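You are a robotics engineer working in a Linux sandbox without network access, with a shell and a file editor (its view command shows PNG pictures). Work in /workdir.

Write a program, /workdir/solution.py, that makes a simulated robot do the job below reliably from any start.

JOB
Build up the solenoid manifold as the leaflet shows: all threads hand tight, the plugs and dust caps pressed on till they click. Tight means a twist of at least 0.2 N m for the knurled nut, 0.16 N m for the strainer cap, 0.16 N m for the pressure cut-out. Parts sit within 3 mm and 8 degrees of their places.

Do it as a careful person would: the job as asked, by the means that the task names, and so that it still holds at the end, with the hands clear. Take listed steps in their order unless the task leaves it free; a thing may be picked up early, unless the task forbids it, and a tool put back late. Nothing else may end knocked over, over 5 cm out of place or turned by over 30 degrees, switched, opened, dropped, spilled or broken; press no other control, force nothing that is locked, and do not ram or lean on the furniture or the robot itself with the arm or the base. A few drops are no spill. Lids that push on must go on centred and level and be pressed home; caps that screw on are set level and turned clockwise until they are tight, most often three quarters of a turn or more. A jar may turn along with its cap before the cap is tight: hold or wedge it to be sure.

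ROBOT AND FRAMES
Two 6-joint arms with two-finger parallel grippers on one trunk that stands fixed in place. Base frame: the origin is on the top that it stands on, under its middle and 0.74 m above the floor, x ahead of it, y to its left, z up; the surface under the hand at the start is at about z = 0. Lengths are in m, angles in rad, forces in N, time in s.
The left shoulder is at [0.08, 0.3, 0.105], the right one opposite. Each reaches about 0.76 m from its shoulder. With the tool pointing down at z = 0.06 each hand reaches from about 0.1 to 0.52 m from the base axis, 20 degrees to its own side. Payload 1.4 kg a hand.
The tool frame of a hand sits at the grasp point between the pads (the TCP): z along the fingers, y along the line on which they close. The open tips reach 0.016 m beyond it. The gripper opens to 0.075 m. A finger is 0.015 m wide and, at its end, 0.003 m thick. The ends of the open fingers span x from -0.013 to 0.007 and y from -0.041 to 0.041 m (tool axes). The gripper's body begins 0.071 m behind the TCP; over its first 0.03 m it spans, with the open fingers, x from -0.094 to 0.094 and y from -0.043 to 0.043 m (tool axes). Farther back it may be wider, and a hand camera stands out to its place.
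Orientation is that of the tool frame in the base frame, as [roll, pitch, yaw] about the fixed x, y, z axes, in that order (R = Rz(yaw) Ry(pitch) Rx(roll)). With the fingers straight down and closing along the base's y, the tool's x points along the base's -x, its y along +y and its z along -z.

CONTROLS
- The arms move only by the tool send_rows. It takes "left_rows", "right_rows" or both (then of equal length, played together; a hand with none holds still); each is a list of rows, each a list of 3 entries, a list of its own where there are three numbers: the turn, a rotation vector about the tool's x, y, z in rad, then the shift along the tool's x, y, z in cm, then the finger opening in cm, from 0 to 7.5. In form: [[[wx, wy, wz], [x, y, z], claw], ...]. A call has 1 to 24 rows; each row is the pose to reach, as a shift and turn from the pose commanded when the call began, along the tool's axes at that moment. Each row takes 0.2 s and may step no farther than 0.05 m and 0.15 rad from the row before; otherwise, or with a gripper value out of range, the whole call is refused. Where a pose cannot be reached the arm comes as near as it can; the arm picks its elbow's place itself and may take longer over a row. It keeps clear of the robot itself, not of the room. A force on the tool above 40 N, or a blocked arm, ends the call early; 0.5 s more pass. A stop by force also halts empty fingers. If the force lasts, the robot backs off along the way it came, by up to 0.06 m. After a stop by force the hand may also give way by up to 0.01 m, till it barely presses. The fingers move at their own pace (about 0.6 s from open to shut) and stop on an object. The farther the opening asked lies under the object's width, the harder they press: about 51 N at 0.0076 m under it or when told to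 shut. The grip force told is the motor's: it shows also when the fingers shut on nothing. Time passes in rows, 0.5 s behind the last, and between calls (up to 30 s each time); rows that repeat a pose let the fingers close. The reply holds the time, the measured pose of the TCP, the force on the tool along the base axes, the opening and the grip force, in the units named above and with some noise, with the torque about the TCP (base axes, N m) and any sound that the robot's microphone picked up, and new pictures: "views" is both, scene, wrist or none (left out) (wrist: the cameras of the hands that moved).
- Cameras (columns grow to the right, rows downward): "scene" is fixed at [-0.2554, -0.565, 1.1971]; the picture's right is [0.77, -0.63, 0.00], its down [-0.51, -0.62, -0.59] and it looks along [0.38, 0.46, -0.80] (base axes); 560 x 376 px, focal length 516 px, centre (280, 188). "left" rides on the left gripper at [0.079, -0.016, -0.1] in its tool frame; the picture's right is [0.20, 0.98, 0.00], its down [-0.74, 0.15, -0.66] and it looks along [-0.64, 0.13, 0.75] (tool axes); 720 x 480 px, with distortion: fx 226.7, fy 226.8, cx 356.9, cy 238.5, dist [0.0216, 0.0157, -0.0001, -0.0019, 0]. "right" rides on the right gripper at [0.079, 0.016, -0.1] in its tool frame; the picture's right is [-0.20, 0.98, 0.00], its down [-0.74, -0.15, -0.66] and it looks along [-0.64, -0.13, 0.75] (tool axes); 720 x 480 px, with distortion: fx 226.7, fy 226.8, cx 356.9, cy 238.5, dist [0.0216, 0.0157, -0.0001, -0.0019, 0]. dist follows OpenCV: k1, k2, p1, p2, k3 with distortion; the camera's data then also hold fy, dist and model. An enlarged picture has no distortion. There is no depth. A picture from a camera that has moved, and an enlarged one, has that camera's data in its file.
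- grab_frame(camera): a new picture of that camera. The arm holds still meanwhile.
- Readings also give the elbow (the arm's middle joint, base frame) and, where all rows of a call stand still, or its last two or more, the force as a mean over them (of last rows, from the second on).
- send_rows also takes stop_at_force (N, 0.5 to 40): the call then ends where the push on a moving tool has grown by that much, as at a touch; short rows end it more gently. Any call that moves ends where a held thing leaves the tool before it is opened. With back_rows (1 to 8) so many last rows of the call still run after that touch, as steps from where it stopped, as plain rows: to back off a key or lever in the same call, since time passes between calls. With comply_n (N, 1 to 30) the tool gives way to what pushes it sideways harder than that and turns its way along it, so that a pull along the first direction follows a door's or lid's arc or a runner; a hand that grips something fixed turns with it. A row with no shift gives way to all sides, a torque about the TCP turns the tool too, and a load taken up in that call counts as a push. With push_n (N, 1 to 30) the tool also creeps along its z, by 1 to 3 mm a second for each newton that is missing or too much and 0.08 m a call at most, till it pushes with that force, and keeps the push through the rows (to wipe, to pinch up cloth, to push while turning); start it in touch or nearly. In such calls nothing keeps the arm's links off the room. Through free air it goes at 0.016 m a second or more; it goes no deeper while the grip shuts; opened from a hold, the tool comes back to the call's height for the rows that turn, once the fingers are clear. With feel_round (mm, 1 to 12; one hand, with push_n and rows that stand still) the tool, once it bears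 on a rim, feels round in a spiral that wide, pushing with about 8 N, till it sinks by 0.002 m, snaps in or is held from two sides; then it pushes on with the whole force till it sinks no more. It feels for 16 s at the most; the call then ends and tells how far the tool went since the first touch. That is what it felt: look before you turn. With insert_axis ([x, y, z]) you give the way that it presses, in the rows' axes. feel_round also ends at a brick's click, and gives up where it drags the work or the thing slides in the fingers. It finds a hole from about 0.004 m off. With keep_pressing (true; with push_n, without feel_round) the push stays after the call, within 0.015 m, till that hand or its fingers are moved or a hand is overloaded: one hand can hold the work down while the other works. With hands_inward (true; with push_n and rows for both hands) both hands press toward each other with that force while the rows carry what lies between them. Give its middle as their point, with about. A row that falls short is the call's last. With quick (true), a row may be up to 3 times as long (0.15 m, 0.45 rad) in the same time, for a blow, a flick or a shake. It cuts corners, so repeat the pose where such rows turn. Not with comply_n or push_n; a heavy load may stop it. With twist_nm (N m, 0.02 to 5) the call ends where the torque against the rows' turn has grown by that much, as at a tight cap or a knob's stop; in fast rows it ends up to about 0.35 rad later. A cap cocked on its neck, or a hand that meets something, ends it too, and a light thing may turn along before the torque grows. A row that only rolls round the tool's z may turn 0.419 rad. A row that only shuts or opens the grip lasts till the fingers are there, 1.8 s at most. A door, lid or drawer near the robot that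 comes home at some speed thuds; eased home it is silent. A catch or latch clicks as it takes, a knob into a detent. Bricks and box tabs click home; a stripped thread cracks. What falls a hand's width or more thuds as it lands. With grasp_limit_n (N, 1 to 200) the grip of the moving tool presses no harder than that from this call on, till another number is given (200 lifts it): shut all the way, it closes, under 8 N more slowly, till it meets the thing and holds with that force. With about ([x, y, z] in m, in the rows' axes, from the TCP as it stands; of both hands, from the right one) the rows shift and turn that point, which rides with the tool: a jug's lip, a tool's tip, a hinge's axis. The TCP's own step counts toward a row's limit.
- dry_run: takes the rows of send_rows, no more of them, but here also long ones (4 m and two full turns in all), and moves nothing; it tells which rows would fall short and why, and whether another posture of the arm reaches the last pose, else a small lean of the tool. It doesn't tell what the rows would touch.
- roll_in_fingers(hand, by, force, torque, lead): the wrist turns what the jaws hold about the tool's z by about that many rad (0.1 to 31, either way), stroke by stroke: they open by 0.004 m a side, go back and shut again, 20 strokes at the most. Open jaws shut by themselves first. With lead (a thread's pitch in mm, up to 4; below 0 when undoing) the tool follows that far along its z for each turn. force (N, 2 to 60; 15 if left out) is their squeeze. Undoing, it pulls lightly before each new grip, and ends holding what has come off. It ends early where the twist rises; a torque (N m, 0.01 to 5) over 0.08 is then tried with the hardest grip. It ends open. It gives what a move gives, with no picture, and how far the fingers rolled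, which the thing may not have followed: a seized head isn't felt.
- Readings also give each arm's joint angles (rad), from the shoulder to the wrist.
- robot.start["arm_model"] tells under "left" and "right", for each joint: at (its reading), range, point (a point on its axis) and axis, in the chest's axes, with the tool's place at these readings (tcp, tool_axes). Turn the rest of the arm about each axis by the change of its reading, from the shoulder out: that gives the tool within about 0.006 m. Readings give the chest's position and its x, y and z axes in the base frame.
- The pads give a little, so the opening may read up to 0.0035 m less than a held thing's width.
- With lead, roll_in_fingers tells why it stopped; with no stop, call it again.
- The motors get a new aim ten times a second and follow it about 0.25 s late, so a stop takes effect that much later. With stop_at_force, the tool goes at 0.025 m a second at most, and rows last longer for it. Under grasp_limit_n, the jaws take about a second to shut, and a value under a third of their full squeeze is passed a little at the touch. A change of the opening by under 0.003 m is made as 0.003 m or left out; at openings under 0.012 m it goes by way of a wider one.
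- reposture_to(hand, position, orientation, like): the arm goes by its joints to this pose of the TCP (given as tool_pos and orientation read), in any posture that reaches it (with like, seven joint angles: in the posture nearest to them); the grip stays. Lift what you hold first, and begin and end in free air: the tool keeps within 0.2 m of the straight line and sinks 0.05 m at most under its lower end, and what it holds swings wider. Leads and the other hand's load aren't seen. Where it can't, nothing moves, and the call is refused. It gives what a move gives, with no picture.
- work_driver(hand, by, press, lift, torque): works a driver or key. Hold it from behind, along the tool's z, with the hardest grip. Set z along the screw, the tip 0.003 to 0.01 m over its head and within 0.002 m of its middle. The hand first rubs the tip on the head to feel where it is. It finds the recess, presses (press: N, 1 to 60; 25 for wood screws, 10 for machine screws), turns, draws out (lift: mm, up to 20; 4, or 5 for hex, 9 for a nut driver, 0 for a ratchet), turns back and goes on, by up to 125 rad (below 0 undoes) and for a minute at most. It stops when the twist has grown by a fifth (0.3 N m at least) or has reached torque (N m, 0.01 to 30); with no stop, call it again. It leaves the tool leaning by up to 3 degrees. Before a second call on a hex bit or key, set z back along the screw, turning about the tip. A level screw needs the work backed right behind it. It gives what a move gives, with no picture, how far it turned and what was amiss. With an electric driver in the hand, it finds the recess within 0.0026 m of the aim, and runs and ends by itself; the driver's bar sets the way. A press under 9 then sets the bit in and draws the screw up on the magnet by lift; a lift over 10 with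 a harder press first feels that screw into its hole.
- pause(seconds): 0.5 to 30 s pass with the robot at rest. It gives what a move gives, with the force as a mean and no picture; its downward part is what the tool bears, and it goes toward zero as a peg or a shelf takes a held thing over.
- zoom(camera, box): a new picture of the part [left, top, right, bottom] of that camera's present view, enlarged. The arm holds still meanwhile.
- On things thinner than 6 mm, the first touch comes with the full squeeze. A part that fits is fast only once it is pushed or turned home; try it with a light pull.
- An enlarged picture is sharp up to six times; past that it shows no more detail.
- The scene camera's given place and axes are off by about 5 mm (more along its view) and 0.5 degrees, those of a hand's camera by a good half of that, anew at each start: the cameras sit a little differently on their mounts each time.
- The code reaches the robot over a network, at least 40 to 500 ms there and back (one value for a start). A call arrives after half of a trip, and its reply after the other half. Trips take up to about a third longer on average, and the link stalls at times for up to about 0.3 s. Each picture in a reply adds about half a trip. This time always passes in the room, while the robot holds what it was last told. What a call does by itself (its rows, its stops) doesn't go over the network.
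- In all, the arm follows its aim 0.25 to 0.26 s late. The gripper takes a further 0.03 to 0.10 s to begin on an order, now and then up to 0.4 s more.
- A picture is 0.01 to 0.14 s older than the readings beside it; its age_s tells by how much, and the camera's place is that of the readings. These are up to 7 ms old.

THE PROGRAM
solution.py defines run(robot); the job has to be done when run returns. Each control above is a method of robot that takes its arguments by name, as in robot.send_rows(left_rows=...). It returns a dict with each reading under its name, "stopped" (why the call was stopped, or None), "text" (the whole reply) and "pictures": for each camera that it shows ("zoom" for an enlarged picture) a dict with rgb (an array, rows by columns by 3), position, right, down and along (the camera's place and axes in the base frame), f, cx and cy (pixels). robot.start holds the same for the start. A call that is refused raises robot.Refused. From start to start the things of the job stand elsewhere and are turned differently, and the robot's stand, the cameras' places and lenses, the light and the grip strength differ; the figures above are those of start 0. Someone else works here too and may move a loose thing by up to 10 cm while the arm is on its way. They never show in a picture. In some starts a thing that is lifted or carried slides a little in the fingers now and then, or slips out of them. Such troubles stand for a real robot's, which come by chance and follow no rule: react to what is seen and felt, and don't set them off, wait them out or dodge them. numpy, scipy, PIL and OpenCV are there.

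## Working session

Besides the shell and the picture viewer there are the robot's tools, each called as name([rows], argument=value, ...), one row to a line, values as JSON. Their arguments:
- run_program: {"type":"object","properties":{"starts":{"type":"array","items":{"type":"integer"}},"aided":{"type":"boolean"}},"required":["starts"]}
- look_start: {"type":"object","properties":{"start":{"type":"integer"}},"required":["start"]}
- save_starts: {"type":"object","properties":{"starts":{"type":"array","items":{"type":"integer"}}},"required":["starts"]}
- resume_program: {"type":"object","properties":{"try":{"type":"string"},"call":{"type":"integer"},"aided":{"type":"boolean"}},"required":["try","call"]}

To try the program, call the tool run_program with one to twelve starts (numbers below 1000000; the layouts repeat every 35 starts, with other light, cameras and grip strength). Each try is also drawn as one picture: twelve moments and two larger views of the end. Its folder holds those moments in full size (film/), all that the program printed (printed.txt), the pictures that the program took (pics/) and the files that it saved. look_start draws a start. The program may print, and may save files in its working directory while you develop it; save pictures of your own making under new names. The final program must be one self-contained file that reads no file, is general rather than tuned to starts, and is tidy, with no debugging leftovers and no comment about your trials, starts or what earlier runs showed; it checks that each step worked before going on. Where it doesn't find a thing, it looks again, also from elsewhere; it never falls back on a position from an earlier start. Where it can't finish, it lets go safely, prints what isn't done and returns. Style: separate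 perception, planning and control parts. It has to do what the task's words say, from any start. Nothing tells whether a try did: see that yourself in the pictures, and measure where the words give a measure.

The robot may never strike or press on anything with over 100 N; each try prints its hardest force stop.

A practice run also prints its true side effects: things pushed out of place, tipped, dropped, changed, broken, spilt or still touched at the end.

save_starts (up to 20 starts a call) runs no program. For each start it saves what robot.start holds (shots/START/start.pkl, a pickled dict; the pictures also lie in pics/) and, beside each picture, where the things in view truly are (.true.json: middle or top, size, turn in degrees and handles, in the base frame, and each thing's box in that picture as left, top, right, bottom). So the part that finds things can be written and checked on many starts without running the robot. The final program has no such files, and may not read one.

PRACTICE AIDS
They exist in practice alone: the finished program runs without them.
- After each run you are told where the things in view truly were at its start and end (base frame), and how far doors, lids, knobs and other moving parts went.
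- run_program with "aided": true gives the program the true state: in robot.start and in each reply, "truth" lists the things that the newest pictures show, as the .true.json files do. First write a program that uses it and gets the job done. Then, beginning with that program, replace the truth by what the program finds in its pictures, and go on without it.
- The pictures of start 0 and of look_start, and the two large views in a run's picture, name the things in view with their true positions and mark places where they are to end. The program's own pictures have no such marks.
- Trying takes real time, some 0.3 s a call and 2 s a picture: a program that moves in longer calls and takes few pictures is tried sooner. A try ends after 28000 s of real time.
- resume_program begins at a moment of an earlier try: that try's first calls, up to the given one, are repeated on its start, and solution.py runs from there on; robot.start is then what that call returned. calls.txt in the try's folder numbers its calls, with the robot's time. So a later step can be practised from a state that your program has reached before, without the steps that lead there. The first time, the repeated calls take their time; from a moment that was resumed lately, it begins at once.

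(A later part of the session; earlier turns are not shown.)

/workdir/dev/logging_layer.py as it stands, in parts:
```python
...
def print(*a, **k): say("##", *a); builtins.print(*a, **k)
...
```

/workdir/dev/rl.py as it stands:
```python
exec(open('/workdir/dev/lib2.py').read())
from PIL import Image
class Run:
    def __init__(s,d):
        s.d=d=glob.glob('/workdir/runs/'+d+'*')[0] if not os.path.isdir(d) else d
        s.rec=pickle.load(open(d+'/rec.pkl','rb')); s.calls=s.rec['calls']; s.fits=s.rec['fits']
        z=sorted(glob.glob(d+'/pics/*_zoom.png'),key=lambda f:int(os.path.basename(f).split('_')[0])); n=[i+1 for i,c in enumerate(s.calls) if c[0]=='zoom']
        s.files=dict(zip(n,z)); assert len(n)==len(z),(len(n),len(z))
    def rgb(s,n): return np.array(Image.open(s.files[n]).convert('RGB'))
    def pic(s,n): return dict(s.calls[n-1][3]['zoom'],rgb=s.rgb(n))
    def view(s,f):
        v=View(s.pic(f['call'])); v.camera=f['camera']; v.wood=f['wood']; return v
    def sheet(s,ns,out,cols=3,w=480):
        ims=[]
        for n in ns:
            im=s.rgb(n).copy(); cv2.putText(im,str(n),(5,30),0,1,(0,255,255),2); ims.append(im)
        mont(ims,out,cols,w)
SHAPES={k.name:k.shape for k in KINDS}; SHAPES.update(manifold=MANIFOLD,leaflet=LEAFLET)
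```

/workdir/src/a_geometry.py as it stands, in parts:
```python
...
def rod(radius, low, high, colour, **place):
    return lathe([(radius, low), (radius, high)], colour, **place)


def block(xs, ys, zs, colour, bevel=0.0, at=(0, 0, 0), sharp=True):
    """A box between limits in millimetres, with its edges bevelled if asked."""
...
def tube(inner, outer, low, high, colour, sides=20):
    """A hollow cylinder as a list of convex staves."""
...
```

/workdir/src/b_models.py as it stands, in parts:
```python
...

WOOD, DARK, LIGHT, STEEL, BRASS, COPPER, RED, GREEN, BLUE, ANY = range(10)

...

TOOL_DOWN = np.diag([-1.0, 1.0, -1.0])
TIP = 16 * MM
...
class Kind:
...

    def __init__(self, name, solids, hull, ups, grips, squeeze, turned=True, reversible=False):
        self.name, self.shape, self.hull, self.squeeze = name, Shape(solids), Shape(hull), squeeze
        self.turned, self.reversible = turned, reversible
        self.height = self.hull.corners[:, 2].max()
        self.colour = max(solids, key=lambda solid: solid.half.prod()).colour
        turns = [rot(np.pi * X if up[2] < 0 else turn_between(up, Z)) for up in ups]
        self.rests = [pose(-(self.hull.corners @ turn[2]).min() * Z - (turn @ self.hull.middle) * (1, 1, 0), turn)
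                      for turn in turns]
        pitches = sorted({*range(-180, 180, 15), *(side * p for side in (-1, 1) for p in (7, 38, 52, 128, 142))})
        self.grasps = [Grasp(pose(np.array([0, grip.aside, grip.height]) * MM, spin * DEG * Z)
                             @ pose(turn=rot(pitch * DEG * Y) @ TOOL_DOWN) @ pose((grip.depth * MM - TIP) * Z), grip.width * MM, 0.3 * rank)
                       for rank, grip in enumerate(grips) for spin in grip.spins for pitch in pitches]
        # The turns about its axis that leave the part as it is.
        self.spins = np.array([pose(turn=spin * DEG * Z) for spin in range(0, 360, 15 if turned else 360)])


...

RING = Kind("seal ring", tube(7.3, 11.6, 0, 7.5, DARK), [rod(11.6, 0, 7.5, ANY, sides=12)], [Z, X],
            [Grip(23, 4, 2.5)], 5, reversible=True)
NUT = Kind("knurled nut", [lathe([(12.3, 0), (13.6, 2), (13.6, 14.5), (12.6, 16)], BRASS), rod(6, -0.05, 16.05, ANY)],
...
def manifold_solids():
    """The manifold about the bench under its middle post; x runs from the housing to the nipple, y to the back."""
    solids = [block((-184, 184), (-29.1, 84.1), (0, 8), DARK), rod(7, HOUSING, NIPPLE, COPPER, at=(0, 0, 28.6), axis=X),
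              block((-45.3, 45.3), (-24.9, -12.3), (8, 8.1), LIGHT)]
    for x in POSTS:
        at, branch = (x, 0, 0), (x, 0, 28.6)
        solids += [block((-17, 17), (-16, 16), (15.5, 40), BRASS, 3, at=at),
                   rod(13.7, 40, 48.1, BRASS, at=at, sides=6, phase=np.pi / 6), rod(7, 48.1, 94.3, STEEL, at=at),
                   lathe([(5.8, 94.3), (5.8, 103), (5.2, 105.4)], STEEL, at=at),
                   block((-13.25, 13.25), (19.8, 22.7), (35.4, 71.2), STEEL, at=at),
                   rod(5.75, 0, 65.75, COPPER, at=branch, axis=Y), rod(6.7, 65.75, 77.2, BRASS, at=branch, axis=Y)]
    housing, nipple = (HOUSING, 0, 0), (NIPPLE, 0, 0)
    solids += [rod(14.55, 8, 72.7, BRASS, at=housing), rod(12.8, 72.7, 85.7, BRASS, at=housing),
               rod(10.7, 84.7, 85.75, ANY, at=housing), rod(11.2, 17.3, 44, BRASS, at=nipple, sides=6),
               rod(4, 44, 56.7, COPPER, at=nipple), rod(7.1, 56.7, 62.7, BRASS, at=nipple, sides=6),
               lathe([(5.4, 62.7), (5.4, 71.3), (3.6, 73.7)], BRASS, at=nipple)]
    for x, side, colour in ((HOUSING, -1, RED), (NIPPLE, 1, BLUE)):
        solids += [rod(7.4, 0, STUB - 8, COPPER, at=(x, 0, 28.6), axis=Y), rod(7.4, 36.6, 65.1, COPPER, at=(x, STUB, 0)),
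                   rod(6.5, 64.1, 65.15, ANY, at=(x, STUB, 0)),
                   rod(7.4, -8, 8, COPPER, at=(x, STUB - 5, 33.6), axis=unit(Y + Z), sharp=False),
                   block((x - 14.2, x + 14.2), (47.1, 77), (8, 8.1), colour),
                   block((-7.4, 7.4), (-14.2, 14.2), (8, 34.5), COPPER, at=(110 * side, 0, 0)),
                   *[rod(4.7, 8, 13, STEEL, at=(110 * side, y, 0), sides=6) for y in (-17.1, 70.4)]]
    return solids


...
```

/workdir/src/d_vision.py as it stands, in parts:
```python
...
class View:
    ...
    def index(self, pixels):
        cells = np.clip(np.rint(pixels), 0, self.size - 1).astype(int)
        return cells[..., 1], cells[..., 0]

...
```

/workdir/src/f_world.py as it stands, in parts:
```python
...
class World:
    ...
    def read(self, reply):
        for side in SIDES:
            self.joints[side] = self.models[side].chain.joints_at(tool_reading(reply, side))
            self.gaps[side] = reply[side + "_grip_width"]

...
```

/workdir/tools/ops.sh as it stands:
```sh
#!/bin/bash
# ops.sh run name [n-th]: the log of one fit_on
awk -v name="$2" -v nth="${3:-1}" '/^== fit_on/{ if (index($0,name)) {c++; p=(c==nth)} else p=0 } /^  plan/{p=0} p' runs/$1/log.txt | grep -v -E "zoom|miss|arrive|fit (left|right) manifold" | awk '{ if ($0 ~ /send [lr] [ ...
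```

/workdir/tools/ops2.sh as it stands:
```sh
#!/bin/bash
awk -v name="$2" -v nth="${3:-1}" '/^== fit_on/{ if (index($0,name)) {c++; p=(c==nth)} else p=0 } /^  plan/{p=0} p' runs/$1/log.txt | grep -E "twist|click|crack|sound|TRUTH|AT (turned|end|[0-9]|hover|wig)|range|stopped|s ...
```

View /workdir/runs/015_start0/film.png

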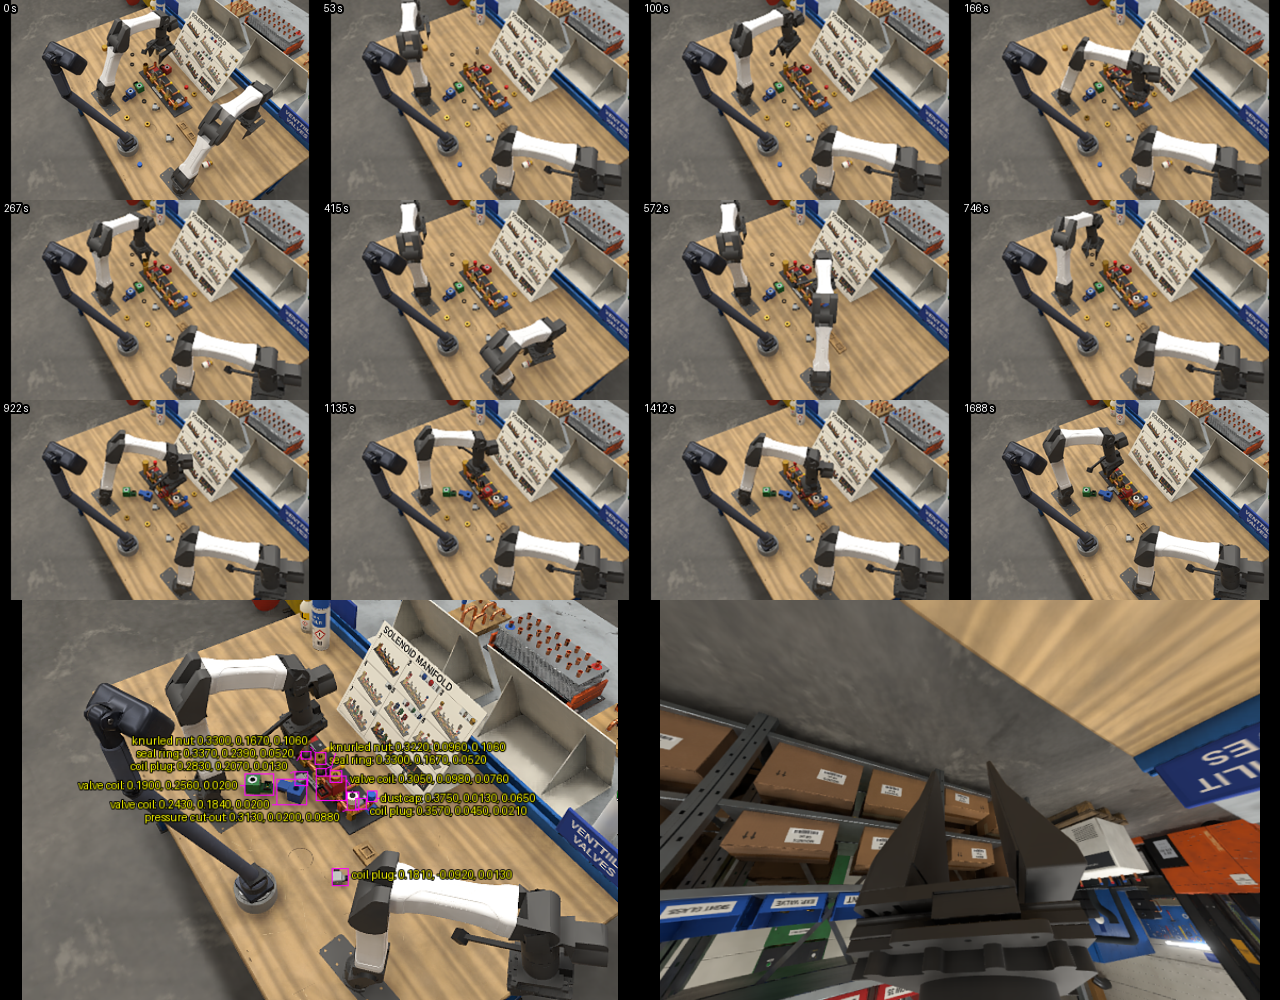

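```bash
cd /workdir && W=200 tools/ops2.sh 015_start0 "knurled nut" 1 | head -60; echo; W=200 tools/ops2.sh 015_start0 "coil plug" 1 | head -30; echo; W=200 tools/ops2.sh 015_start5 "coil plug" 1 | head -30; cat runs/015_start*/printed.txt | cut -c1-150 | head -80
```

```text
    TRUTH knurled nut [0.338, 0.238, 0.119] 28.0 1 [0.111, 0.127]
    AT hover [ -0.3  -0.5 108.1]  [-0.1  0.2] F [-0.9  0.3 -0.9]
    range -1.4999999999999987 1.3000000000000043 29
    TRUTH knurled nut [0.34, 0.238, 0.116] 102.0 1 [0.108, 0.125]
    AT 106.0 [ -0.3  -0.2 106.2]  [0.1 0.1] F [ 2.5 -0.8 -0.6]
    AT 103.5 [  0.3  -0.4 103. ]  [-0.1 -0. ] F [1.3 0.1 0.5]
    AT 101.0 [  0.6  -0.4 102.8]  [-0.1 -0. ] F [2.8 1.5 1.9]
    AT 98.5 [  0.7  -0.3 102.7]  [-0.1 -0.3] F [ 2.3 -0.4  4.8]
    TRUTH knurled nut [0.338, 0.239, 0.11] 101.0 0 [0.102, 0.118]
[543 981s] send l 24 {'twist_nm': 0.25} gap 26.6 g 23.4 F [1.7, 0.8, -1.6] T [-0.16, -0.25, 0.06]  
    AT turned 2.77 [  0.2   0.1 102.4]  [-0.4  0.1] F [ 1.7  0.8 -1.6]
    TRUTH knurled nut [0.338, 0.239, 0.11] -58.0 0 [0.101, 0.118]
[549 998s] send l 24 {'twist_nm': 0.25} gap 26.6 g 23.4 F [2.6, -1.0, 2.4] T [-0.11, 0.08, 0.04]  
    AT turned 2.78 [  0.   -0.4 102.3]  [-0.3 -0.3] F [ 2.6 -1.   2.4]
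    TRUTH knurled nut [0.338, 0.239, 0.109] 145.0 0 [0.101, 0.117]
[555 1013s] send l 24 {'twist_nm': 0.25} gap 27.0 g 24.0 F [1.7, -1.3, 1.9] T [0.16, -0.15, 0.04]  
    AT turned 2.78 [ -0.1  -0.1 101.8]  [-0.4  0. ] F [ 1.7 -1.3  1.9]
    TRUTH knurled nut [0.338, 0.239, 0.109] -13.0 0 [0.101, 0.117]
[561 1029s] send l 24 {'twist_nm': 0.25} gap 26.9 g 23.6 F [1.0, -0.4, 1.1] T [0.04, -0.19, 0.06]  
    AT turned 2.78 [ -0.2  -0.5 100. ]  [-0.5 -0.1] F [ 1.  -0.4  1.1]
    TRUTH knurled nut [0.338, 0.239, 0.108] -173.0 0 [0.1, 0.116]
[568 1046s] send l 24 {'twist_nm': 0.25} gap 26.6 g 25.1 F [0.3, 1.3, 0.3] T [-0.03, -0.04, 0.03]  
    AT turned 2.79 [ 0.6 -0.1 98.5]  [-0.3 -0.2] F [0.3 1.3 0.3]
    TRUTH knurled nut [0.338, 0.239, 0.108] 27.0 0 [0.1, 0.116]
[578 1066s] send l 24 {'twist_nm': 0.25} gap 26.9 g 23.3 F [1.9, -1.3, 0.7] T [0.13, -0.07, 0.06]  
    AT turned 2.79 [ 0.7 -0.2 97.3]  [-0.5 -0.3] F [ 1.9 -1.3  0.7]
    TRUTH knurled nut [0.338, 0.239, 0.107] -131.0 0 [0.099, 0.115]
[585 1083s] send l 24 {'twist_nm': 0.25} gap 27.0 g 24.5 F [0.6, -0.5, 1.7] T [0.07, -0.09, 0.07]  
    AT turned 2.78 [ 0.3 -0.1 97.2]  [-0.7  0.2] F [ 0.6 -0.5  1.7]
    TRUTH knurled nut [0.338, 0.239, 0.107] 70.0 0 [0.099, 0.115]
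[591 1099s] send l 24 {'twist_nm': 0.25} gap 26.6 g 25.0 F [-0.3, 0.5, 0.5] T [-0.04, 0.07, 0.05]  
    AT turned 2.78 [ 0.3 -0.6 97.2]  [-0.6 -0.1] F [-0.3  0.5  0.5]
    TRUTH knurled nut [0.338, 0.239, 0.106] -90.0 0 [0.098, 0.114]
[597 1114s] send l 24 {'twist_nm': 0.25} gap 26.9 g 22.7 F [1.8, -0.9, 1.2] T [0.1, 0.03, 0.05]  
    AT turned 2.78 [ 0.2 -0.5 96.4]  [-0.5 -0.1] F [ 1.8 -0.9  1.2]
    TRUTH knurled nut [0.338, 0.239, 0.106] 112.0 0 [0.098, 0.114]
[605 1132s] send l 24 {'twist_nm': 0.25} gap 27.0 g 23.7 F [3.3, -1.7, 2.7] T [0.04, 0.13, 0.06]  
    AT turned 2.80 [ 0.7 -0.2 96.1]  [ 0.  -0.2] F [ 3.3 -1.7  2.7]
    TRUTH knurled nut [0.338, 0.239, 0.106] -49.0 0 [0.098, 0.114]
    AT end [ 0.3 -0.2 95.3]  [0.1 0.4] F [ 1.2 -0.1  1.1]
    TRUTH knurled nut [0.338, 0.239, 0.106] -49.0 0 [0.098, 0.114]
## seated knurled nut [-71.5  -0.   98.5]

    TRUTH coil plug [0.292, 0.244, 0.1] -96.0 0 [0.082, 0.118]
    AT hover [ 0.1 -0.4 80.1]  [-0.   0.1] F [-0.5  0.5 -0.5]
    AT 75.0 [-0.6 -0.4 77.5]  [-0. -0.] F [ 1.8 -0.1  0.3]
    TRUTH coil plug [0.293, 0.244, 0.095] -96.0 0 [0.077, 0.113]
    AT 72.0 [-0.   1.  75.4]  [-0.1 -0.4] F [0.5 0.2 0.1]
    TRUTH coil plug [0.294, 0.244, 0.093] -96.0 0 [0.075, 0.111]
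    AT 69.0 [ 0.1  1.3 72.2]  [-0.  -0.4] F [-0.2  0.1  1. ]
    AT 66.0 [ 0.3  0.8 70. ]  [-0.  -0.4] F [ 1.  -0.4  0.3]
    AT 63.0 [-0.5  0.6 66.1]  [-0.  -0.4] F [-0.4 -0.6  0.4]
    AT 60.0 [-0.   0.9 64.2]  [-0.  -0.4] F [0.4 0.1 1.4]
    AT 57.0 [ 0.3  0.7 60.6]  [-0.  -0.4] F [ 0.7  0.6 -0.1]
    AT 54.0 [ 0.2  1.4 58.2]  [-0.1 -0.7] F [0.1 0.4 1.2]
    AT 51.0 [ 0.3  1.4 54.6]  [-0.1 -0.5] F [0.2 0.2 0.5]
    TRUTH coil plug [0.294, 0.244, 0.072] -96.0 1 [0.054, 0.091]
    AT end [-0.   0.7 54.7]  [-0.1 -0.3] F [-0.5  0.9 -0.6]
    TRUTH 
## seated coil plug [-72.  -39.   54.7]

    TRUTH knurled nut [0.341, 0.263, 0.106] -113.0 0 [0.098, 0.114] ; coil plug [0.299, 0.269, 0.101] -97.0 1 [0.082, 0.119]
    AT hover [-0.3  0.1 79.5]  [ 0.2 -0. ] F [0.3 1.  0.9]
    AT 75.0 [ 0.1 -0.2 76.4]  [-0.1  0.2] F [ 0.7 -0.1  0.6]
    TRUTH knurled nut [0.341, 0.263, 0.106] -113.0 0 [0.098, 0.114] ; coil plug [0.299, 0.269, 0.094] -98.0 1 [0.076, 0.113]
    AT 72.0 [ 0.2 -0.2 74.3]  [-0.1  0.2] F [-0.2 -0.2  0.2]
    TRUTH knurled nut [0.341, 0.263, 0.106] -113.0 0 [0.098, 0.114] ; coil plug [0.299, 0.269, 0.092] -98.0 1 [0.073, 0.11]
    AT 69.0 [ 0.2 -0.  70.7]  [-0.1  0.1] F [0.6 0.  0.4]
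    AT 66.0 [ 0.2  0.2 69.4]  [-0.1  0.1] F [1.3 0.1 2.5]
    AT 63.0 [ 0.1  0.3 69.3]  [-0.1  0.1] F [ 3.1 -0.4  5.4]
    AT 60.0 [ 0.1  0.4 69.4]  [-0.1 -0.3] F [2.6 0.2 7.3]
    AT 57.0 [ 0.1  0.4 69.4]  [-0.1 -0.8] F [ 1.9 -0.2  8.8]
    AT 54.0 [-0.2  0.5 69.3]  [-0.1 -0.8] F [ 2.5 -1.1 10.5]
    AT 51.0 [ 0.2  0.2 69.1]  [-0.1 -1.4] F [ 0.9 -0.5 13.2]
    TRUTH knurled nut [0.341, 0.263, 0.106] -113.0 0 [0.098, 0.114]
    AT end [-0.3 -0.4 69.4]  [-0.1  0. ] F [-1.9 -0.2 -1.4]
    TRUTH knurled nut [0.341, 0.263, 0.106] -113.0 0 [0.098, 0.114]
## seated coil plug [  0.  -39.   69.4]
missing []
seated mesh strainer [-148.    -0.4   52.8]
seated red dust cap [-148.    61.6   57.9]
trouble there is no free way
seated blue dust cap [147.9  61.8  57.8]
seated strainer cap [-147.6   -0.3   78.9]
held part not confirmed
held part not confirmed
seated pressure cut-out [148.4   0.1  66.1]
seated seal ring [-71.5  -1.9  53.1]
seated seal ring [ 0.4 -1.6 52.5]
seated seal ring [72.4 -1.4 53.1]
trouble stopped in row 7 (left hand): the held thing left the tool; the commanded pose i
trouble the green coil is not where it was
seated red coil [71.9  0.1 56. ]
seated knurled nut [-71.5  -0.   98.5]
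seated knurled nut [ 0.4 -0.3 99. ]
seated knurled nut [72.8 -0.5 99.9]
held part not confirmed
held part not confirmed
seated coil plug [-72.  -39.   54.7]
ds: raise Trouble("no plan")
                  ^^^^^^^^^^^^^^^^^^^^^^^^
<run_path>.Trouble: no plan

ds: raise Trouble("no plan")
                  ^^^^^^^^^^^^^^^^^^^^^^^^
<run_path>.Trouble: no plan

missing ['red dust cap', 'blue dust cap', 'green coil', 'knurled nut', 'knurled nut']
seated mesh strainer [-147.9   -0.5   52.8]
lg.norm(world.frame(part)[:3, 3] - goal.frame[:3, 3]))
ValueError: min() iterable argument is empty

lg.norm(world.frame(part)[:3, 3] - goal.frame[:3, 3]))
ValueError: min() iterable argument is empty

seated strainer cap [-147.8   -0.2   78.4]
seated pressure cut-out [148.    0.1  66. ]
trouble stopped in row 2 (left hand): the held thing left the tool; the commanded pose i
seated seal ring [ 0.  -1.9 52.1]
seated seal ring [70.8  0.8 52. ]
held part not confirmed
seated blue coil [-71.9   0.5  47.6]
lg.norm(world.frame(part)[:3, 3] - goal.frame[:3, 3]))
ValueError: min() iterable argument is empty

seated red coil [71.9  0.2 56.1]
seated knurled nut [-71.5  -0.1  98.5]
lg.norm(world.frame(part)[:3, 3] - goal.frame[:3, 3]))
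ValueError: min() iterable argument is empty

lg.norm(world.frame(part)[:3, 3] - goal.frame[:3, 3]))
ValueError: min() iterable argument is empty

held part not confirmed
held part not confirmed
held part not confirmed
seated coil plug [-72. -39.  65.]
held part not confirmed
held part not confirmed
held part not confirmed
seated coil plug [  0.  -39.   55.3]
held part not confirmed
held part not confirmed
seated coil plug [ 71.8 -38.9  72.2]
missing ['red coil', 'knurled nut']
trouble the mesh strainer is not where it was
seated red dust cap [-147.8   61.5   58.5]
seated blue dust cap [148.   61.9  57.9]
seated strainer cap [-147.3    0.1   78.8]
trouble the arm fell short
seated seal ring [-71.5  -1.8  52.5]
trouble stopped in row 1 (left hand): the held thing left the tool; the commanded pose i
seated seal ring [72.5 -1.8 52.6]
seated blue coil [-72.1   0.1  56.2]
seated green coil [ 0.4 -0.1 48. ]
lg.norm(world.frame(part)[:3, 3] - goal.frame[:3, 3]))
ValueError: min() iterable argument is empty
```

```bash
cd /workdir && python3 - <<'P'
import pickle,glob,re,collections,json
seen=collections.Counter(); ex={}
for f in sorted(glob.glob('runs/0*/rec.pkl')):
    try: R=pickle.load(open(f,'rb'))
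    except Exception as e: print(f,e); continue
    if not isinstance(R,dict) or 'calls' not in R: continue
    for c in R['calls']:
        r=c[2]
        for l in r.get('text','').split('\n'):
            if l.strip() and not l.lstrip().startswith(("left_","right_","clock","chest","left joints","right joints")):
                k=re.sub(r'[-\d.]+','#',l)[:90]; seen[k]+=1; ex[k]=(l[:330],r.get('stopped') and 'STOP', r.get('heard'))
for k,n in seen.most_common(40): print(n,ex[k])
print(sorted(R['calls'][5][2].keys()))
for s in range(20):
    T=json.load(open(f'shots/{s}/pics/000_scene.true.json'))['things']
    odd=[(t['name'],t['tilt'],t['foot_top_z']) for t in T if 'tilt' in t and t['name'] in ('coil plug','seal ring','valve coil','knurled nut','dust cap','strainer cap','mesh strainer','pressure cut-out') and (t['tilt'] not in (0,90) or t['foot_top_z'][0]>0.001)]
    print(s,odd)
P
sed -n 1,60p runs/020_start0/solution.py >/dev/null; tail -45 runs/020_start0/solution.py
```

```text
555 ('2.37 times; it has an f, cx and cy of its own', None, None)
7 ("stopped in row 4 (left hand): the force on the tool changed by as much as was asked; the commanded pose now lies on the row's line, as far along as the tool got", 'STOP', None)
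4 ('stopped in row 1 (left hand): the held thing left the tool; the commanded pose is now the measured one', 'STOP', None)
4 ('stopped in row 5 (left hand): the torque grew by the amount asked; the commanded pose is now the measured one', 'STOP', None)
3 ('stopped in row 3 (right hand): the torque grew by the amount asked; the commanded pose is now the measured one', 'STOP', None)
2 ("left hand out of reach, approached as far as the arm can: row 1 (row 1: the arm would meet the robot's body; short by 0.003 m and 0.017 rad)", None, None)
1 ('the left tool went since the first touch: [0.0097, 0.0022, -0.0487]', None, None)
1 ('fingers rolled: 1.798', 'STOP', None)
1 ('strokes: 5', 'STOP', None)
1 ('stopped: the arm has no room for the strokes', 'STOP', None)
['1.04 times; it has an f, cx and cy of its own', 'stopped', 'text', 'truth']
0 [('coil plug', 90, [0.008, 0.033])]
1 []
2 []
3 []
4 []
5 []
6 []
7 []
8 [('coil plug', 68, [-0.003, 0.046])]
9 [('coil plug', 90, [0.008, 0.033])]
10 []
11 []
12 []
13 [('coil plug', 100, [0.0, 0.031])]
14 []
15 []
16 []
17 []
18 [('coil plug', 90, [0.008, 0.033])]
19 []

    def joints_at(self, tool):
        return self.inverse(tool)[0][0]


def tool_reading(reply, side):
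    return pose(reply[side + "_tool_pos"], Rotation.from_euler("xyz", reply[side + "_orientation"]).as_matrix())
TIP=0.016
np.set_printoptions(precision=3, suppress=True, linewidth=200)
def run(robot):
    st = robot.start
    import pickle
    s0 = pickle.load(open('/workdir/shots/0/start.pkl','rb'))
    chain = Chain(s0["arm_model"]["left"], np.array(s0["chest position"]))
    S = dict(r=st)
    def q(): return chain.joints_at(tool_reading(S["r"], "left"))
    def raw(rows, gap, **o):
        S["r"] = robot.send_rows(left_rows=[[rotvec(s).tolist(), (100*s[:3,3]).tolist(), gap] for s in rows], **o)
        if S["r"]["stopped"] or "reach" in S["r"]["text"]: print("!!", S["r"]["text"][:50], S["r"]["stopped"])
    def send(cmds, gap, **o):
        raw(inv(chain.forward(S["c"])) @ chain.forward(np.array(cmds)), gap, **o); S["c"] = cmds[-1]
    def go(tool, gap, n=8):
        a = chain.forward(S["c"]); d = difference(tool, a)
        send([chain.joints_at(nudged(a, d*min(k/n,1))) for k in range(1,n+3)], gap)
    def show(tag, ref):
        r = S["r"]; d = difference(tool_reading(r,"left"), ref)
        print(tag, (d[:3]*1000).round(1), (d[3:]/DEG).round(1), "F", r.get("left_mean force"), "T", r["left_torque"], "dq", ((S["c"]-q())*1000).round(), r.get("heard"))
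    t0 = tool_reading(st, "left")
    raw([np.eye(4)]*2, 3); raw([pose((0,0,-0.01*k)) for k in (1,2,3,4,4,4)], 3); S["c"] = q()
    top = shifted(t0, 0.0125*Z)
    go(shifted(top, 0.01*Z), 0)
    for roll in (0, 1.5):
        ref = top @ pose(turn=roll*Z)
        go(shifted(ref, 0.01*Z), 0, 14)
        for k in range(2):
            e = difference(shifted(ref, 0.01*Z), tool_reading(S["r"],"left")); go(nudged(chain.forward(S["c"]), e), 0, 2)
        go(shifted(chain.forward(S["c"]), -0.013*Z), 0, 4); show("touch", ref)
        c0 = S["c"].copy(); ref = tool_reading(S["r"], "left")
        J = chain.jacobian(q()); w = np.r_[-Z, np.cross(ref[:3,2]*TIP, -Z)]
        lead = J.T @ w / np.array([80,80,80,10,10,10])
        last = 0
        for F in (10, 20, 30, 0):
            send([c0 + lead*f for f in [*np.linspace(last, F, 7)[1:], F, F]], 0); last = F; show("aware %d" % F, ref)
        for d in (0.02, 0):
            go(shifted(chain.forward(c0), -d*Z), 0); show("plain %d" % (d*1000), ref)
```

```bash
cd /workdir && for r in 015_start0 015_start5; do for n in "strainer cap" "pressure cut-out"; do echo "=== $r $n"; W=175 tools/ops.sh $r "$n" 1 >/dev/null; awk -v name="$n" '/^== fit_on/{p=index($0,name)} /^  plan/{p=0} p' runs/$r/log.txt | grep -E "send|TRUTH|turned" | awk '/torque grew/{c=14} c&&c--' | sed -E 's/(mesh strainer) \[[^;]*; //g; s/; the commanded.*//' | cut -c1-150 | head -32; done; done
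```

```text
=== 015_start0 strainer cap
[212 381s] send l 24 {'twist_nm': 0.25} gap 35.2 g 25.1 F [-0.3, -0.6, 0.1] T [0.11, -0.14, -0.06] stopped in row 23 (left hand): the torque grew by t
    AT turned 2.65 [-0.2 -0.4 78.9] tilt [-0.4 -0.4] F [-0.3 -0.6  0.1]
    TRUTH strainer cap [0.346, 0.314, 0.092] -121.0 0 [0.078, 0.105]
[214 383s] send l 4  gap 35.2 g 25.4 F [-0.9, 0.3, 0.2] T [0.02, -0.33, 0.29]  
    TRUTH strainer cap [0.346, 0.314, 0.092] -123.0 0 [0.078, 0.105]
[216 385s] send l 1  gap 43.2 g 0.0 F [0.1, 0.6, 0.7] T [-0.07, 0.01, 0.03]  
[217 391s] send l 24  gap 43.2 g 0.0 F [1.0, -0.1, 1.2] T [-0.03, 0.02, 0.01]  
[218 392s] send l 3  gap 43.2 g 0.2 F [2.3, 0.0, 0.1] T [-0.04, 0.0, -0.03]  
[219 393s] send l 2 {'grasp_limit_n': 25} gap 35.2 g 25.0 F [1.9, -0.4, 0.6] T [0.05, 0.2, -0.07]  
[220 395s] send l 24 {'twist_nm': 0.25} gap 35.4 g 25.4 F [-2.3, 0.8, -0.3] T [-0.07, -0.12, -0.33] stopped in row 3 (left hand): the torque grew by t
    AT turned 0.08 [ 3.   0.1 78.9] tilt [-0.5  0. ] F [-2.3  0.8 -0.3]
    TRUTH strainer cap [0.346, 0.314, 0.092] -126.0 0 [0.078, 0.105]
[222 397s] send l 4  gap 35.2 g 25.2 F [-2.6, -0.8, 0.3] T [0.1, 0.1, 0.29]  
    TRUTH strainer cap [0.346, 0.314, 0.092] -127.0 0 [0.078, 0.105]
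[224 399s] send l 4  gap 35.2 g 25.4 F [-2.0, -1.6, 0.1] T [0.07, 0.24, 0.35]  
    TRUTH strainer cap [0.346, 0.314, 0.092] -128.0 0 [0.078, 0.105]
[226 401s] send l 4  gap 35.4 g 25.7 F [-2.0, 0.1, -0.3] T [-0.01, -0.02, 0.34]  
    TRUTH strainer cap [0.346, 0.314, 0.092] -128.0 0 [0.078, 0.105]
[228 403s] send l 4  gap 35.4 g 25.7 F [-2.0, 1.3, 0.6] T [-0.05, 0.08, 0.25]  
    TRUTH strainer cap [0.346, 0.314, 0.092] -127.0 0 [0.078, 0.105]
[230 405s] send l 4  gap 35.2 g 24.8 F [-1.2, 0.1, 1.5] T [0.1, 0.07, 0.29]  
    TRUTH strainer cap [0.346, 0.314, 0.092] -128.0 0 [0.078, 0.105]
[232 406s] send l 1  gap 43.2 g 0.1 F [-2.6, -0.6, -0.2] T [-0.03, 0.0, 0.09]  
=== 015_start0 pressure cut-out
[365 673s] send r 23 {'twist_nm': 0.25} gap 27.0 g 26.1 F [-1.0, -0.5, -0.9] T [-0.02, -0.06, -0.31] stopped in row 7 (right hand): the torque grew by
    AT turned 0.70 [ 1.5  0.4 63.4] tilt [-0.1 -0.4] F [-1.  -0.5 -0.9]
    TRUTH pressure cut-out [0.313, 0.02, 0.088] -116.0 0 [0.065, 0.111]
[367 675s] send r 4  gap 27.0 g 25.0 F [-0.4, -0.3, 0.2] T [-0.13, -0.03, 0.31]  
    TRUTH pressure cut-out [0.313, 0.02, 0.088] -117.0 0 [0.065, 0.111]
[369 677s] send r 4  gap 27.0 g 25.0 F [1.9, 2.0, 2.3] T [-0.04, -0.05, 0.37]  
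    TRUTH pressure cut-out [0.313, 0.02, 0.088] -121.0 0 [0.065, 0.111]
[371 679s] send r 4  gap 27.0 g 25.5 F [-0.6, -0.8, 0.5] T [-0.03, 0.13, 0.4]  
    TRUTH pressure cut-out [0.313, 0.02, 0.088] -121.0 0 [0.065, 0.111]
[373 682s] send r 4  gap 26.9 g 24.5 F [1.3, 2.0, 0.7] T [0.06, -0.07, 0.31]  
    TRUTH pressure cut-out [0.313, 0.02, 0.088] -121.0 0 [0.065, 0.111]
[375 684s] send r 4  gap 26.1 g 25.0 F [0.7, 1.3, 1.8] T [-0.06, -0.03, 0.15]  
    TRUTH pressure cut-out [0.313, 0.02, 0.088] -121.0 0 [0.065, 0.111]
[377 686s] send r 1  gap 35.0 g 0.0 F [1.1, 1.3, 1.2] T [0.0, -0.02, 0.04]  
=== 015_start5 strainer cap
[206 355s] send l 23 {'twist_nm': 0.25} gap 35.4 g 21.8 F [-0.1, 0.5, 0.6] T [0.04, 0.03, -0.23] stopped in row 5 (left hand): the torque grew by the 
    AT turned 0.40 [-1.8  2.2 78.9] tilt [ 0.3 -1.1] F [-0.1  0.5  0.6]
    TRUTH 
[208 357s] send l 4  gap 35.1 g 20.8 F [-2.0, -0.8, -0.3] T [-0.03, -0.02, 0.16]  
    TRUTH 
[210 358s] send l 4  gap 35.1 g 21.0 F [-0.1, -0.7, -0.5] T [-0.03, -0.04, 0.36]  
    TRUTH 
[212 360s] send l 4  gap 35.1 g 21.2 F [0.4, -0.8, -0.2] T [0.07, 0.21, 0.23]  
    TRUTH 
[214 362s] send l 4  gap 35.4 g 21.3 F [-0.1, -0.1, 0.3] T [-0.01, 0.02, 0.32]  
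    TRUTH 
[216 364s] send l 4  gap 35.4 g 22.3 F [-0.8, -1.2, -0.3] T [0.15, 0.25, 0.22]  
    TRUTH 
[218 365s] send l 1  gap 43.5 g 0.1 F [-0.1, -0.1, -0.4] T [-0.03, -0.04, 0.05]  
=== 015_start5 pressure cut-out
```

```bash
cd /workdir && mkdir -p old && cp -r src old/src_015 && python3 - <<'P'
import re
p='src/b_models.py'; s=open(p).read()
a=s.index('WOOD, DARK, LIGHT'); b=s.index('TOOL_DOWN =')
s=s[:a]+'''WOOD, DARK, SLATE, LIGHT, STEEL, BRASS, COPPER, RED, GREEN, BLUE, ANY = range(11)

# Share, mean and spread of (log red/green, log blue/green, log brightness), relative to the bench's wood.
COLOUR_MODES = {
    WOOD: [(0.9, (0, 0, -0.05), (0.04, 0.06, 0.22)), (0.1, (-0.02, 0.03, -0.5), (0.04, 0.07, 0.25))],
    DARK: [(0.8, (-0.15, 0.27, -1.2), (0.06, 0.08, 0.45)), (0.2, (-0.05, 0.12, -1.7), (0.1, 0.12, 0.4))],
    SLATE: [(1, (-0.14, 0.27, -0.75), (0.06, 0.08, 0.35))],
    LIGHT: [(0.6, (-0.17, 0.26, 0.2), (0.05, 0.07, 0.25)), (0.4, (-0.14, 0.23, -0.5), (0.06, 0.08, 0.35))],
    STEEL: [(0.7, (0, 0.04, -0.55), (0.07, 0.12, 0.35)), (0.3, (-0.16, 0.27, 0), (0.05, 0.07, 0.4))],
    BRASS: [(1, (0.1, -0.65, -0.7), (0.12, 0.22, 0.55))],
    COPPER: [(1, (0.38, -0.18, -0.5), (0.2, 0.17, 0.45))],
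    RED: [(1, (1.1, 0.2, -0.85), (0.24, 0.13, 0.45))],
    GREEN: [(1, (-0.9, -0.28, -1.0), (0.3, 0.18, 0.5))],
    BLUE: [(1, (-0.62, 0.85, -0.65), (0.18, 0.16, 0.5))],
}

'''+s[b:]
s=s.replace('squeeze, turned=True, reversible=False):','squeeze, turned=True):').replace('''        self.turned, self.reversible = turned, reversible
        self.height = self.hull.corners[:, 2].max()
''','''        self.turned, self.height = turned, self.hull.corners[:, 2].max()
''').replace(', reversible=True','')
s=s.replace('tube(7.3, 11.6, 0, 7.5, DARK), [rod(11.6, 0, 7.5, ANY, sides=12)]','tube(8, 12, 0, 8, DARK), [rod(11.6, 0, 8, ANY, sides=12)]')
s=s.replace('block((-184, 184), (-29.1, 84.1), (0, 8), DARK)','block((-184, 184), (-29.1, 84.1), (0, 8), SLATE)')
open(p,'w').write(s)
P
cat dev/parts1.py dev/colours.py; sed -n 1,48p dev/ba1.py | head -30; cat tools/mont.py
```

```text
def ring(p,c=None): g=G(p);return tube(g.ri,g.ro,0,g.h,DARK)
def nut(p,c=None): g=G(p);return [lathe([(g.r,0),(g.r,g.c1),(g.r1,g.h)],BRASS),rod(g.ri,g.h-1,g.h+.05,ANY)]
def scap(p,c=None): g=G(p);return [lathe([(g.r,0),(g.r,g.c1),(g.r1,g.h)],BRASS)]
def dcap(p,c=RED): g=G(p);return [lathe([(g.r,0),(g.r,g.c1),(g.r1,g.h)],c)]
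def strainer(p,c=None): g=G(p);return [rod(g.r,0,g.c1,STEEL),rod(g.r1,g.c1,g.h,STEEL),rod(g.r1,g.h,g.h+.02,LIGHT),rod(g.ri,g.h-1,g.h+.05,DARK)]
def cut(p,c=None): g=G(p);return [rod(g.rh,0,g.z1,BRASS,sharp=False),lathe([(g.rs0,g.z1),(g.rs,g.z1b),(g.rs,g.z2)],STEEL),rod(g.rr,g.z2,g.z3,RED),lathe([(g.r,g.z3),(g.r,g.z4),(g.r1,g.z5)],LIGHT),rod(g.ri,g.z5,g.h,DARK)]
def coil(p,c=GREEN):
    g=G(p);s=[block((-g.w,g.w),(-g.d,g.d),(0,g.h),c),rod(g.ro,g.h-1,g.h+.05,LIGHT),rod(g.ri,g.h-1,g.h+.1,ANY),block((-g.lx,g.lx),(-g.d-.05,0),(g.lz0,g.lz1),LIGHT),
     block((-g.sx,g.sx),(-g.sy,-g.d),(g.sz0,g.sz),c)]
    for xs,ys in (((-g.ox,-g.ix),(-g.oy,g.oy)),((g.ix,g.ox),(-g.oy,g.oy)),((-g.ox,g.ox),(g.iy,g.oy)),((-g.ox,g.ox),(-g.oy,-g.iy))): s.append(block(xs,ys,(g.sz,g.oz),DARK,at=(0,-g.yc,0)))
    return s
def plug(p,c=None):
    g=G(p);return [block((-g.bx,g.bx),(-g.by,g.by),(0,g.z1),DARK),block((-g.w,g.w),(-g.d0,g.d1),(g.z1,g.h),LIGHT,g.bev),
       rod(g.rh,g.d0,g.y1,LIGHT,at=(0,0,g.gz),axis=-Y,sides=6,phase=g.ph/57.3),lathe([(g.rg,g.y1),(g.rg,g.y2b),(g.rg1,g.y2)],DARK,at=(0,0,g.gz),axis=-Y)]
PP=dict(ring=dict(ri=7.3,ro=11.5,h=8),nut=dict(r=13.3,c1=14.5,r1=12,h=16,ri=6),scap=dict(r=17.7,c1=25,r1=15.7,h=27),dcap=dict(r=10.6,c1=15,r1=9.7,h=16),
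 strainer=dict(r=9.8,c1=42,r1=10,h=48,ri=8),cut=dict(rh=8.6,z1=10,rs0=11,rs=12,z1b=11,z2=17,rr=12.8,z3=21.5,r=12.8,z4=43,r1=11,z5=45.3,ri=7.5,h=46),
 coil=dict(w=19,d=19,h=40,ro=12.5,ri=7.22,lx=14.1,lz0=25.9,lz1=33.3,sx=13.4,sy=51.9,sz0=0.4,sz=9.9,ox=13.33,oy=10.33,ix=11.25,iy=8.22,oz=20.9,yc=39),
 plug=dict(bx=10,by=7,z1=10,w=12.5,d0=12.5,d1=12.5,h=36,bev=2,rh=7.5,y1=18,gz=22,ph=0,rg=6.5,y2b=24.5,rg1=5.8,y2=25.5))
exec(open('/workdir/dev/rl.py').read())
import collections
rng=np.random.default_rng(0); S=[]
def gather(name):
    R=Run(name); last={}
    for f in R.fits: last[f['call'],f['shape']]=f
    for (call,shape),f in last.items():
        if shape in('fingers','leaflet') or f['surprise']>40: continue
        if f['quality']<(0.22 if shape=='coil plug' else 0.45): continue
        if shape=='manifold' and rng.random()>0.25: continue
        v=R.view(f); b=Body(SHAPES[shape],f['frame'])
        others=[Body(SHAPES[n],T) for n,p,T in f['things'] if not (n==shape and np.linalg.norm(T[:3,3]-f['frame'][:3,3])<0.02)]
        if f['name']!='scene': others+=[Body(finger_shape(round(f['gaps'][f['name']]/MM,1)),f['tools'][f['name']]),Body(PALM,f['tools'][f['name']])]
        elif shape=='manifold': continue
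        c=v.project(b.middle); h=b.shape.radius*v.scale(b.middle); n=1500 if shape=='manifold' else 250
        px=c+rng.uniform(-h,h,(n,2)); px=px[v.inside(px)]
        if len(px)<10: continue
        e=max(2,0.8*MM*v.scale(b.middle)); ok=np.ones(len(px),bool)
        d0,c0,_=cast([b],v.eye,v.rays(px),-1); ok&=(c0>=0)&(c0!=ANY)
        for dd in ((e,0),(-e,0),(0,e),(0,-e)):
            d,cc,_=cast([b],v.eye,v.rays(px+dd),-1); do=cast(others,v.eye,v.rays(px+dd))[0]; ok&=(cc==c0)&(do>d)
        ft=colour_features(v.tone[v.index(px[ok])])-v.wood
        held=any(n==shape and p in SIDES for n,p,T in f['things'])
        for a,k in zip(ft,c0[ok]): S.append((name,f['name']=='scene',held,shape,k,*a))
for name in sys.argv[1:]: gather(name)
pickle.dump(S,open('/tmp/col.pkl','wb')); print(len(S))
np.set_printoptions(precision=4,suppress=True,linewidth=170)
def tool_pose(r,s): return pose(r[s+'_tool_pos'],Rotation.from_euler('xyz',r[s+'_orientation']).as_matrix())
def show(p): return 'dict('+', '.join('%s=%.2f'%kv for kv in p.items())+')'
G=lambda p:type('g',(),p)
def overlay(view,bodies,scale=1.0,others=(),box=None,gain=1):
    im=cv2.resize(cv2.convertScaleAbs(view.rgb,alpha=gain),None,fx=scale,fy=scale,interpolation=cv2.INTER_CUBIC)
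    for k,b in enumerate(bodies):
        o=Outline(view,b,[c for c in bodies if c is not b]+list(others),2000)
        for u in o.pixels:
            x,y=np.round((u+.5)*scale-.5).astype(int); im[y,x]=(0,255,255) if k%2==0 else (255,0,255)
    if box is not None: im=im[max(0,int(box[1]*scale)):int(box[3]*scale),max(0,int(box[0]*scale)):int(box[2]*scale)]
    return im
def bundle(obs,build,params,psig,frames,sched=(8,6,4,3,3,3),verbose=True):
    """obs: list of (view, key for build, index into frames, others); frames: list of [frame in view's world, prior frame, cov]; build(params,key)->solids"""
    free=list(psig);p0=dict(params);n=len(free);N=n+6*len(frames)
    for reach in sched:
        cache={};rows=[]
        for v,key,fi,others in obs:
            if key not in cache:
                B=build(params,key);D=[]
                for k in free:
                    q=dict(params);q[k]+=0.02;D.append((np.concatenate([s.corners for s in build(q,key)])-Shape(B).corners)/0.02)
                cache[key]=(Shape(B),np.array(D))
            S,D=cache[key];T=frames[fi][0]
            o=Outline(v,Body(S,T),others,1500)
            if len(o.points)<3: continue
            off,w=o.offsets(reach);Jb=o.gradient(T)
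            st=np.r_[0,np.cumsum([len(s.corners) for s in S.solids])];eye=apply(inv(T),v.eye)
            E=np.concatenate([s.edges[s.outline(eye)]+st[k] for k,s in enumerate(S.solids) if s.sharp])
            a,b=S.corners[E[:,0]],S.corners[E[:,1]];d=b-a
import sys
from PIL import Image
def mont(files,out,cols=3,w=None):
    ims=[Image.open(f).convert('RGB') if isinstance(f,str) else Image.fromarray(f) for f in files]
    if w: ims=[m.resize((w,int(m.height*w/m.width)),Image.LANCZOS) for m in ims]
    cw=max(m.width for m in ims); ch=max(m.height for m in ims)
    rows=(len(ims)+cols-1)//cols
    W=Image.new('RGB',(cw*cols,ch*rows))
    for i,m in enumerate(ims): W.paste(m,((i%cols)*cw,(i//cols)*ch))
    W.save(out)
if __name__=='__main__':
    mont(sys.argv[4:],sys.argv[1],int(sys.argv[2]),int(sys.argv[3]) or None)
```

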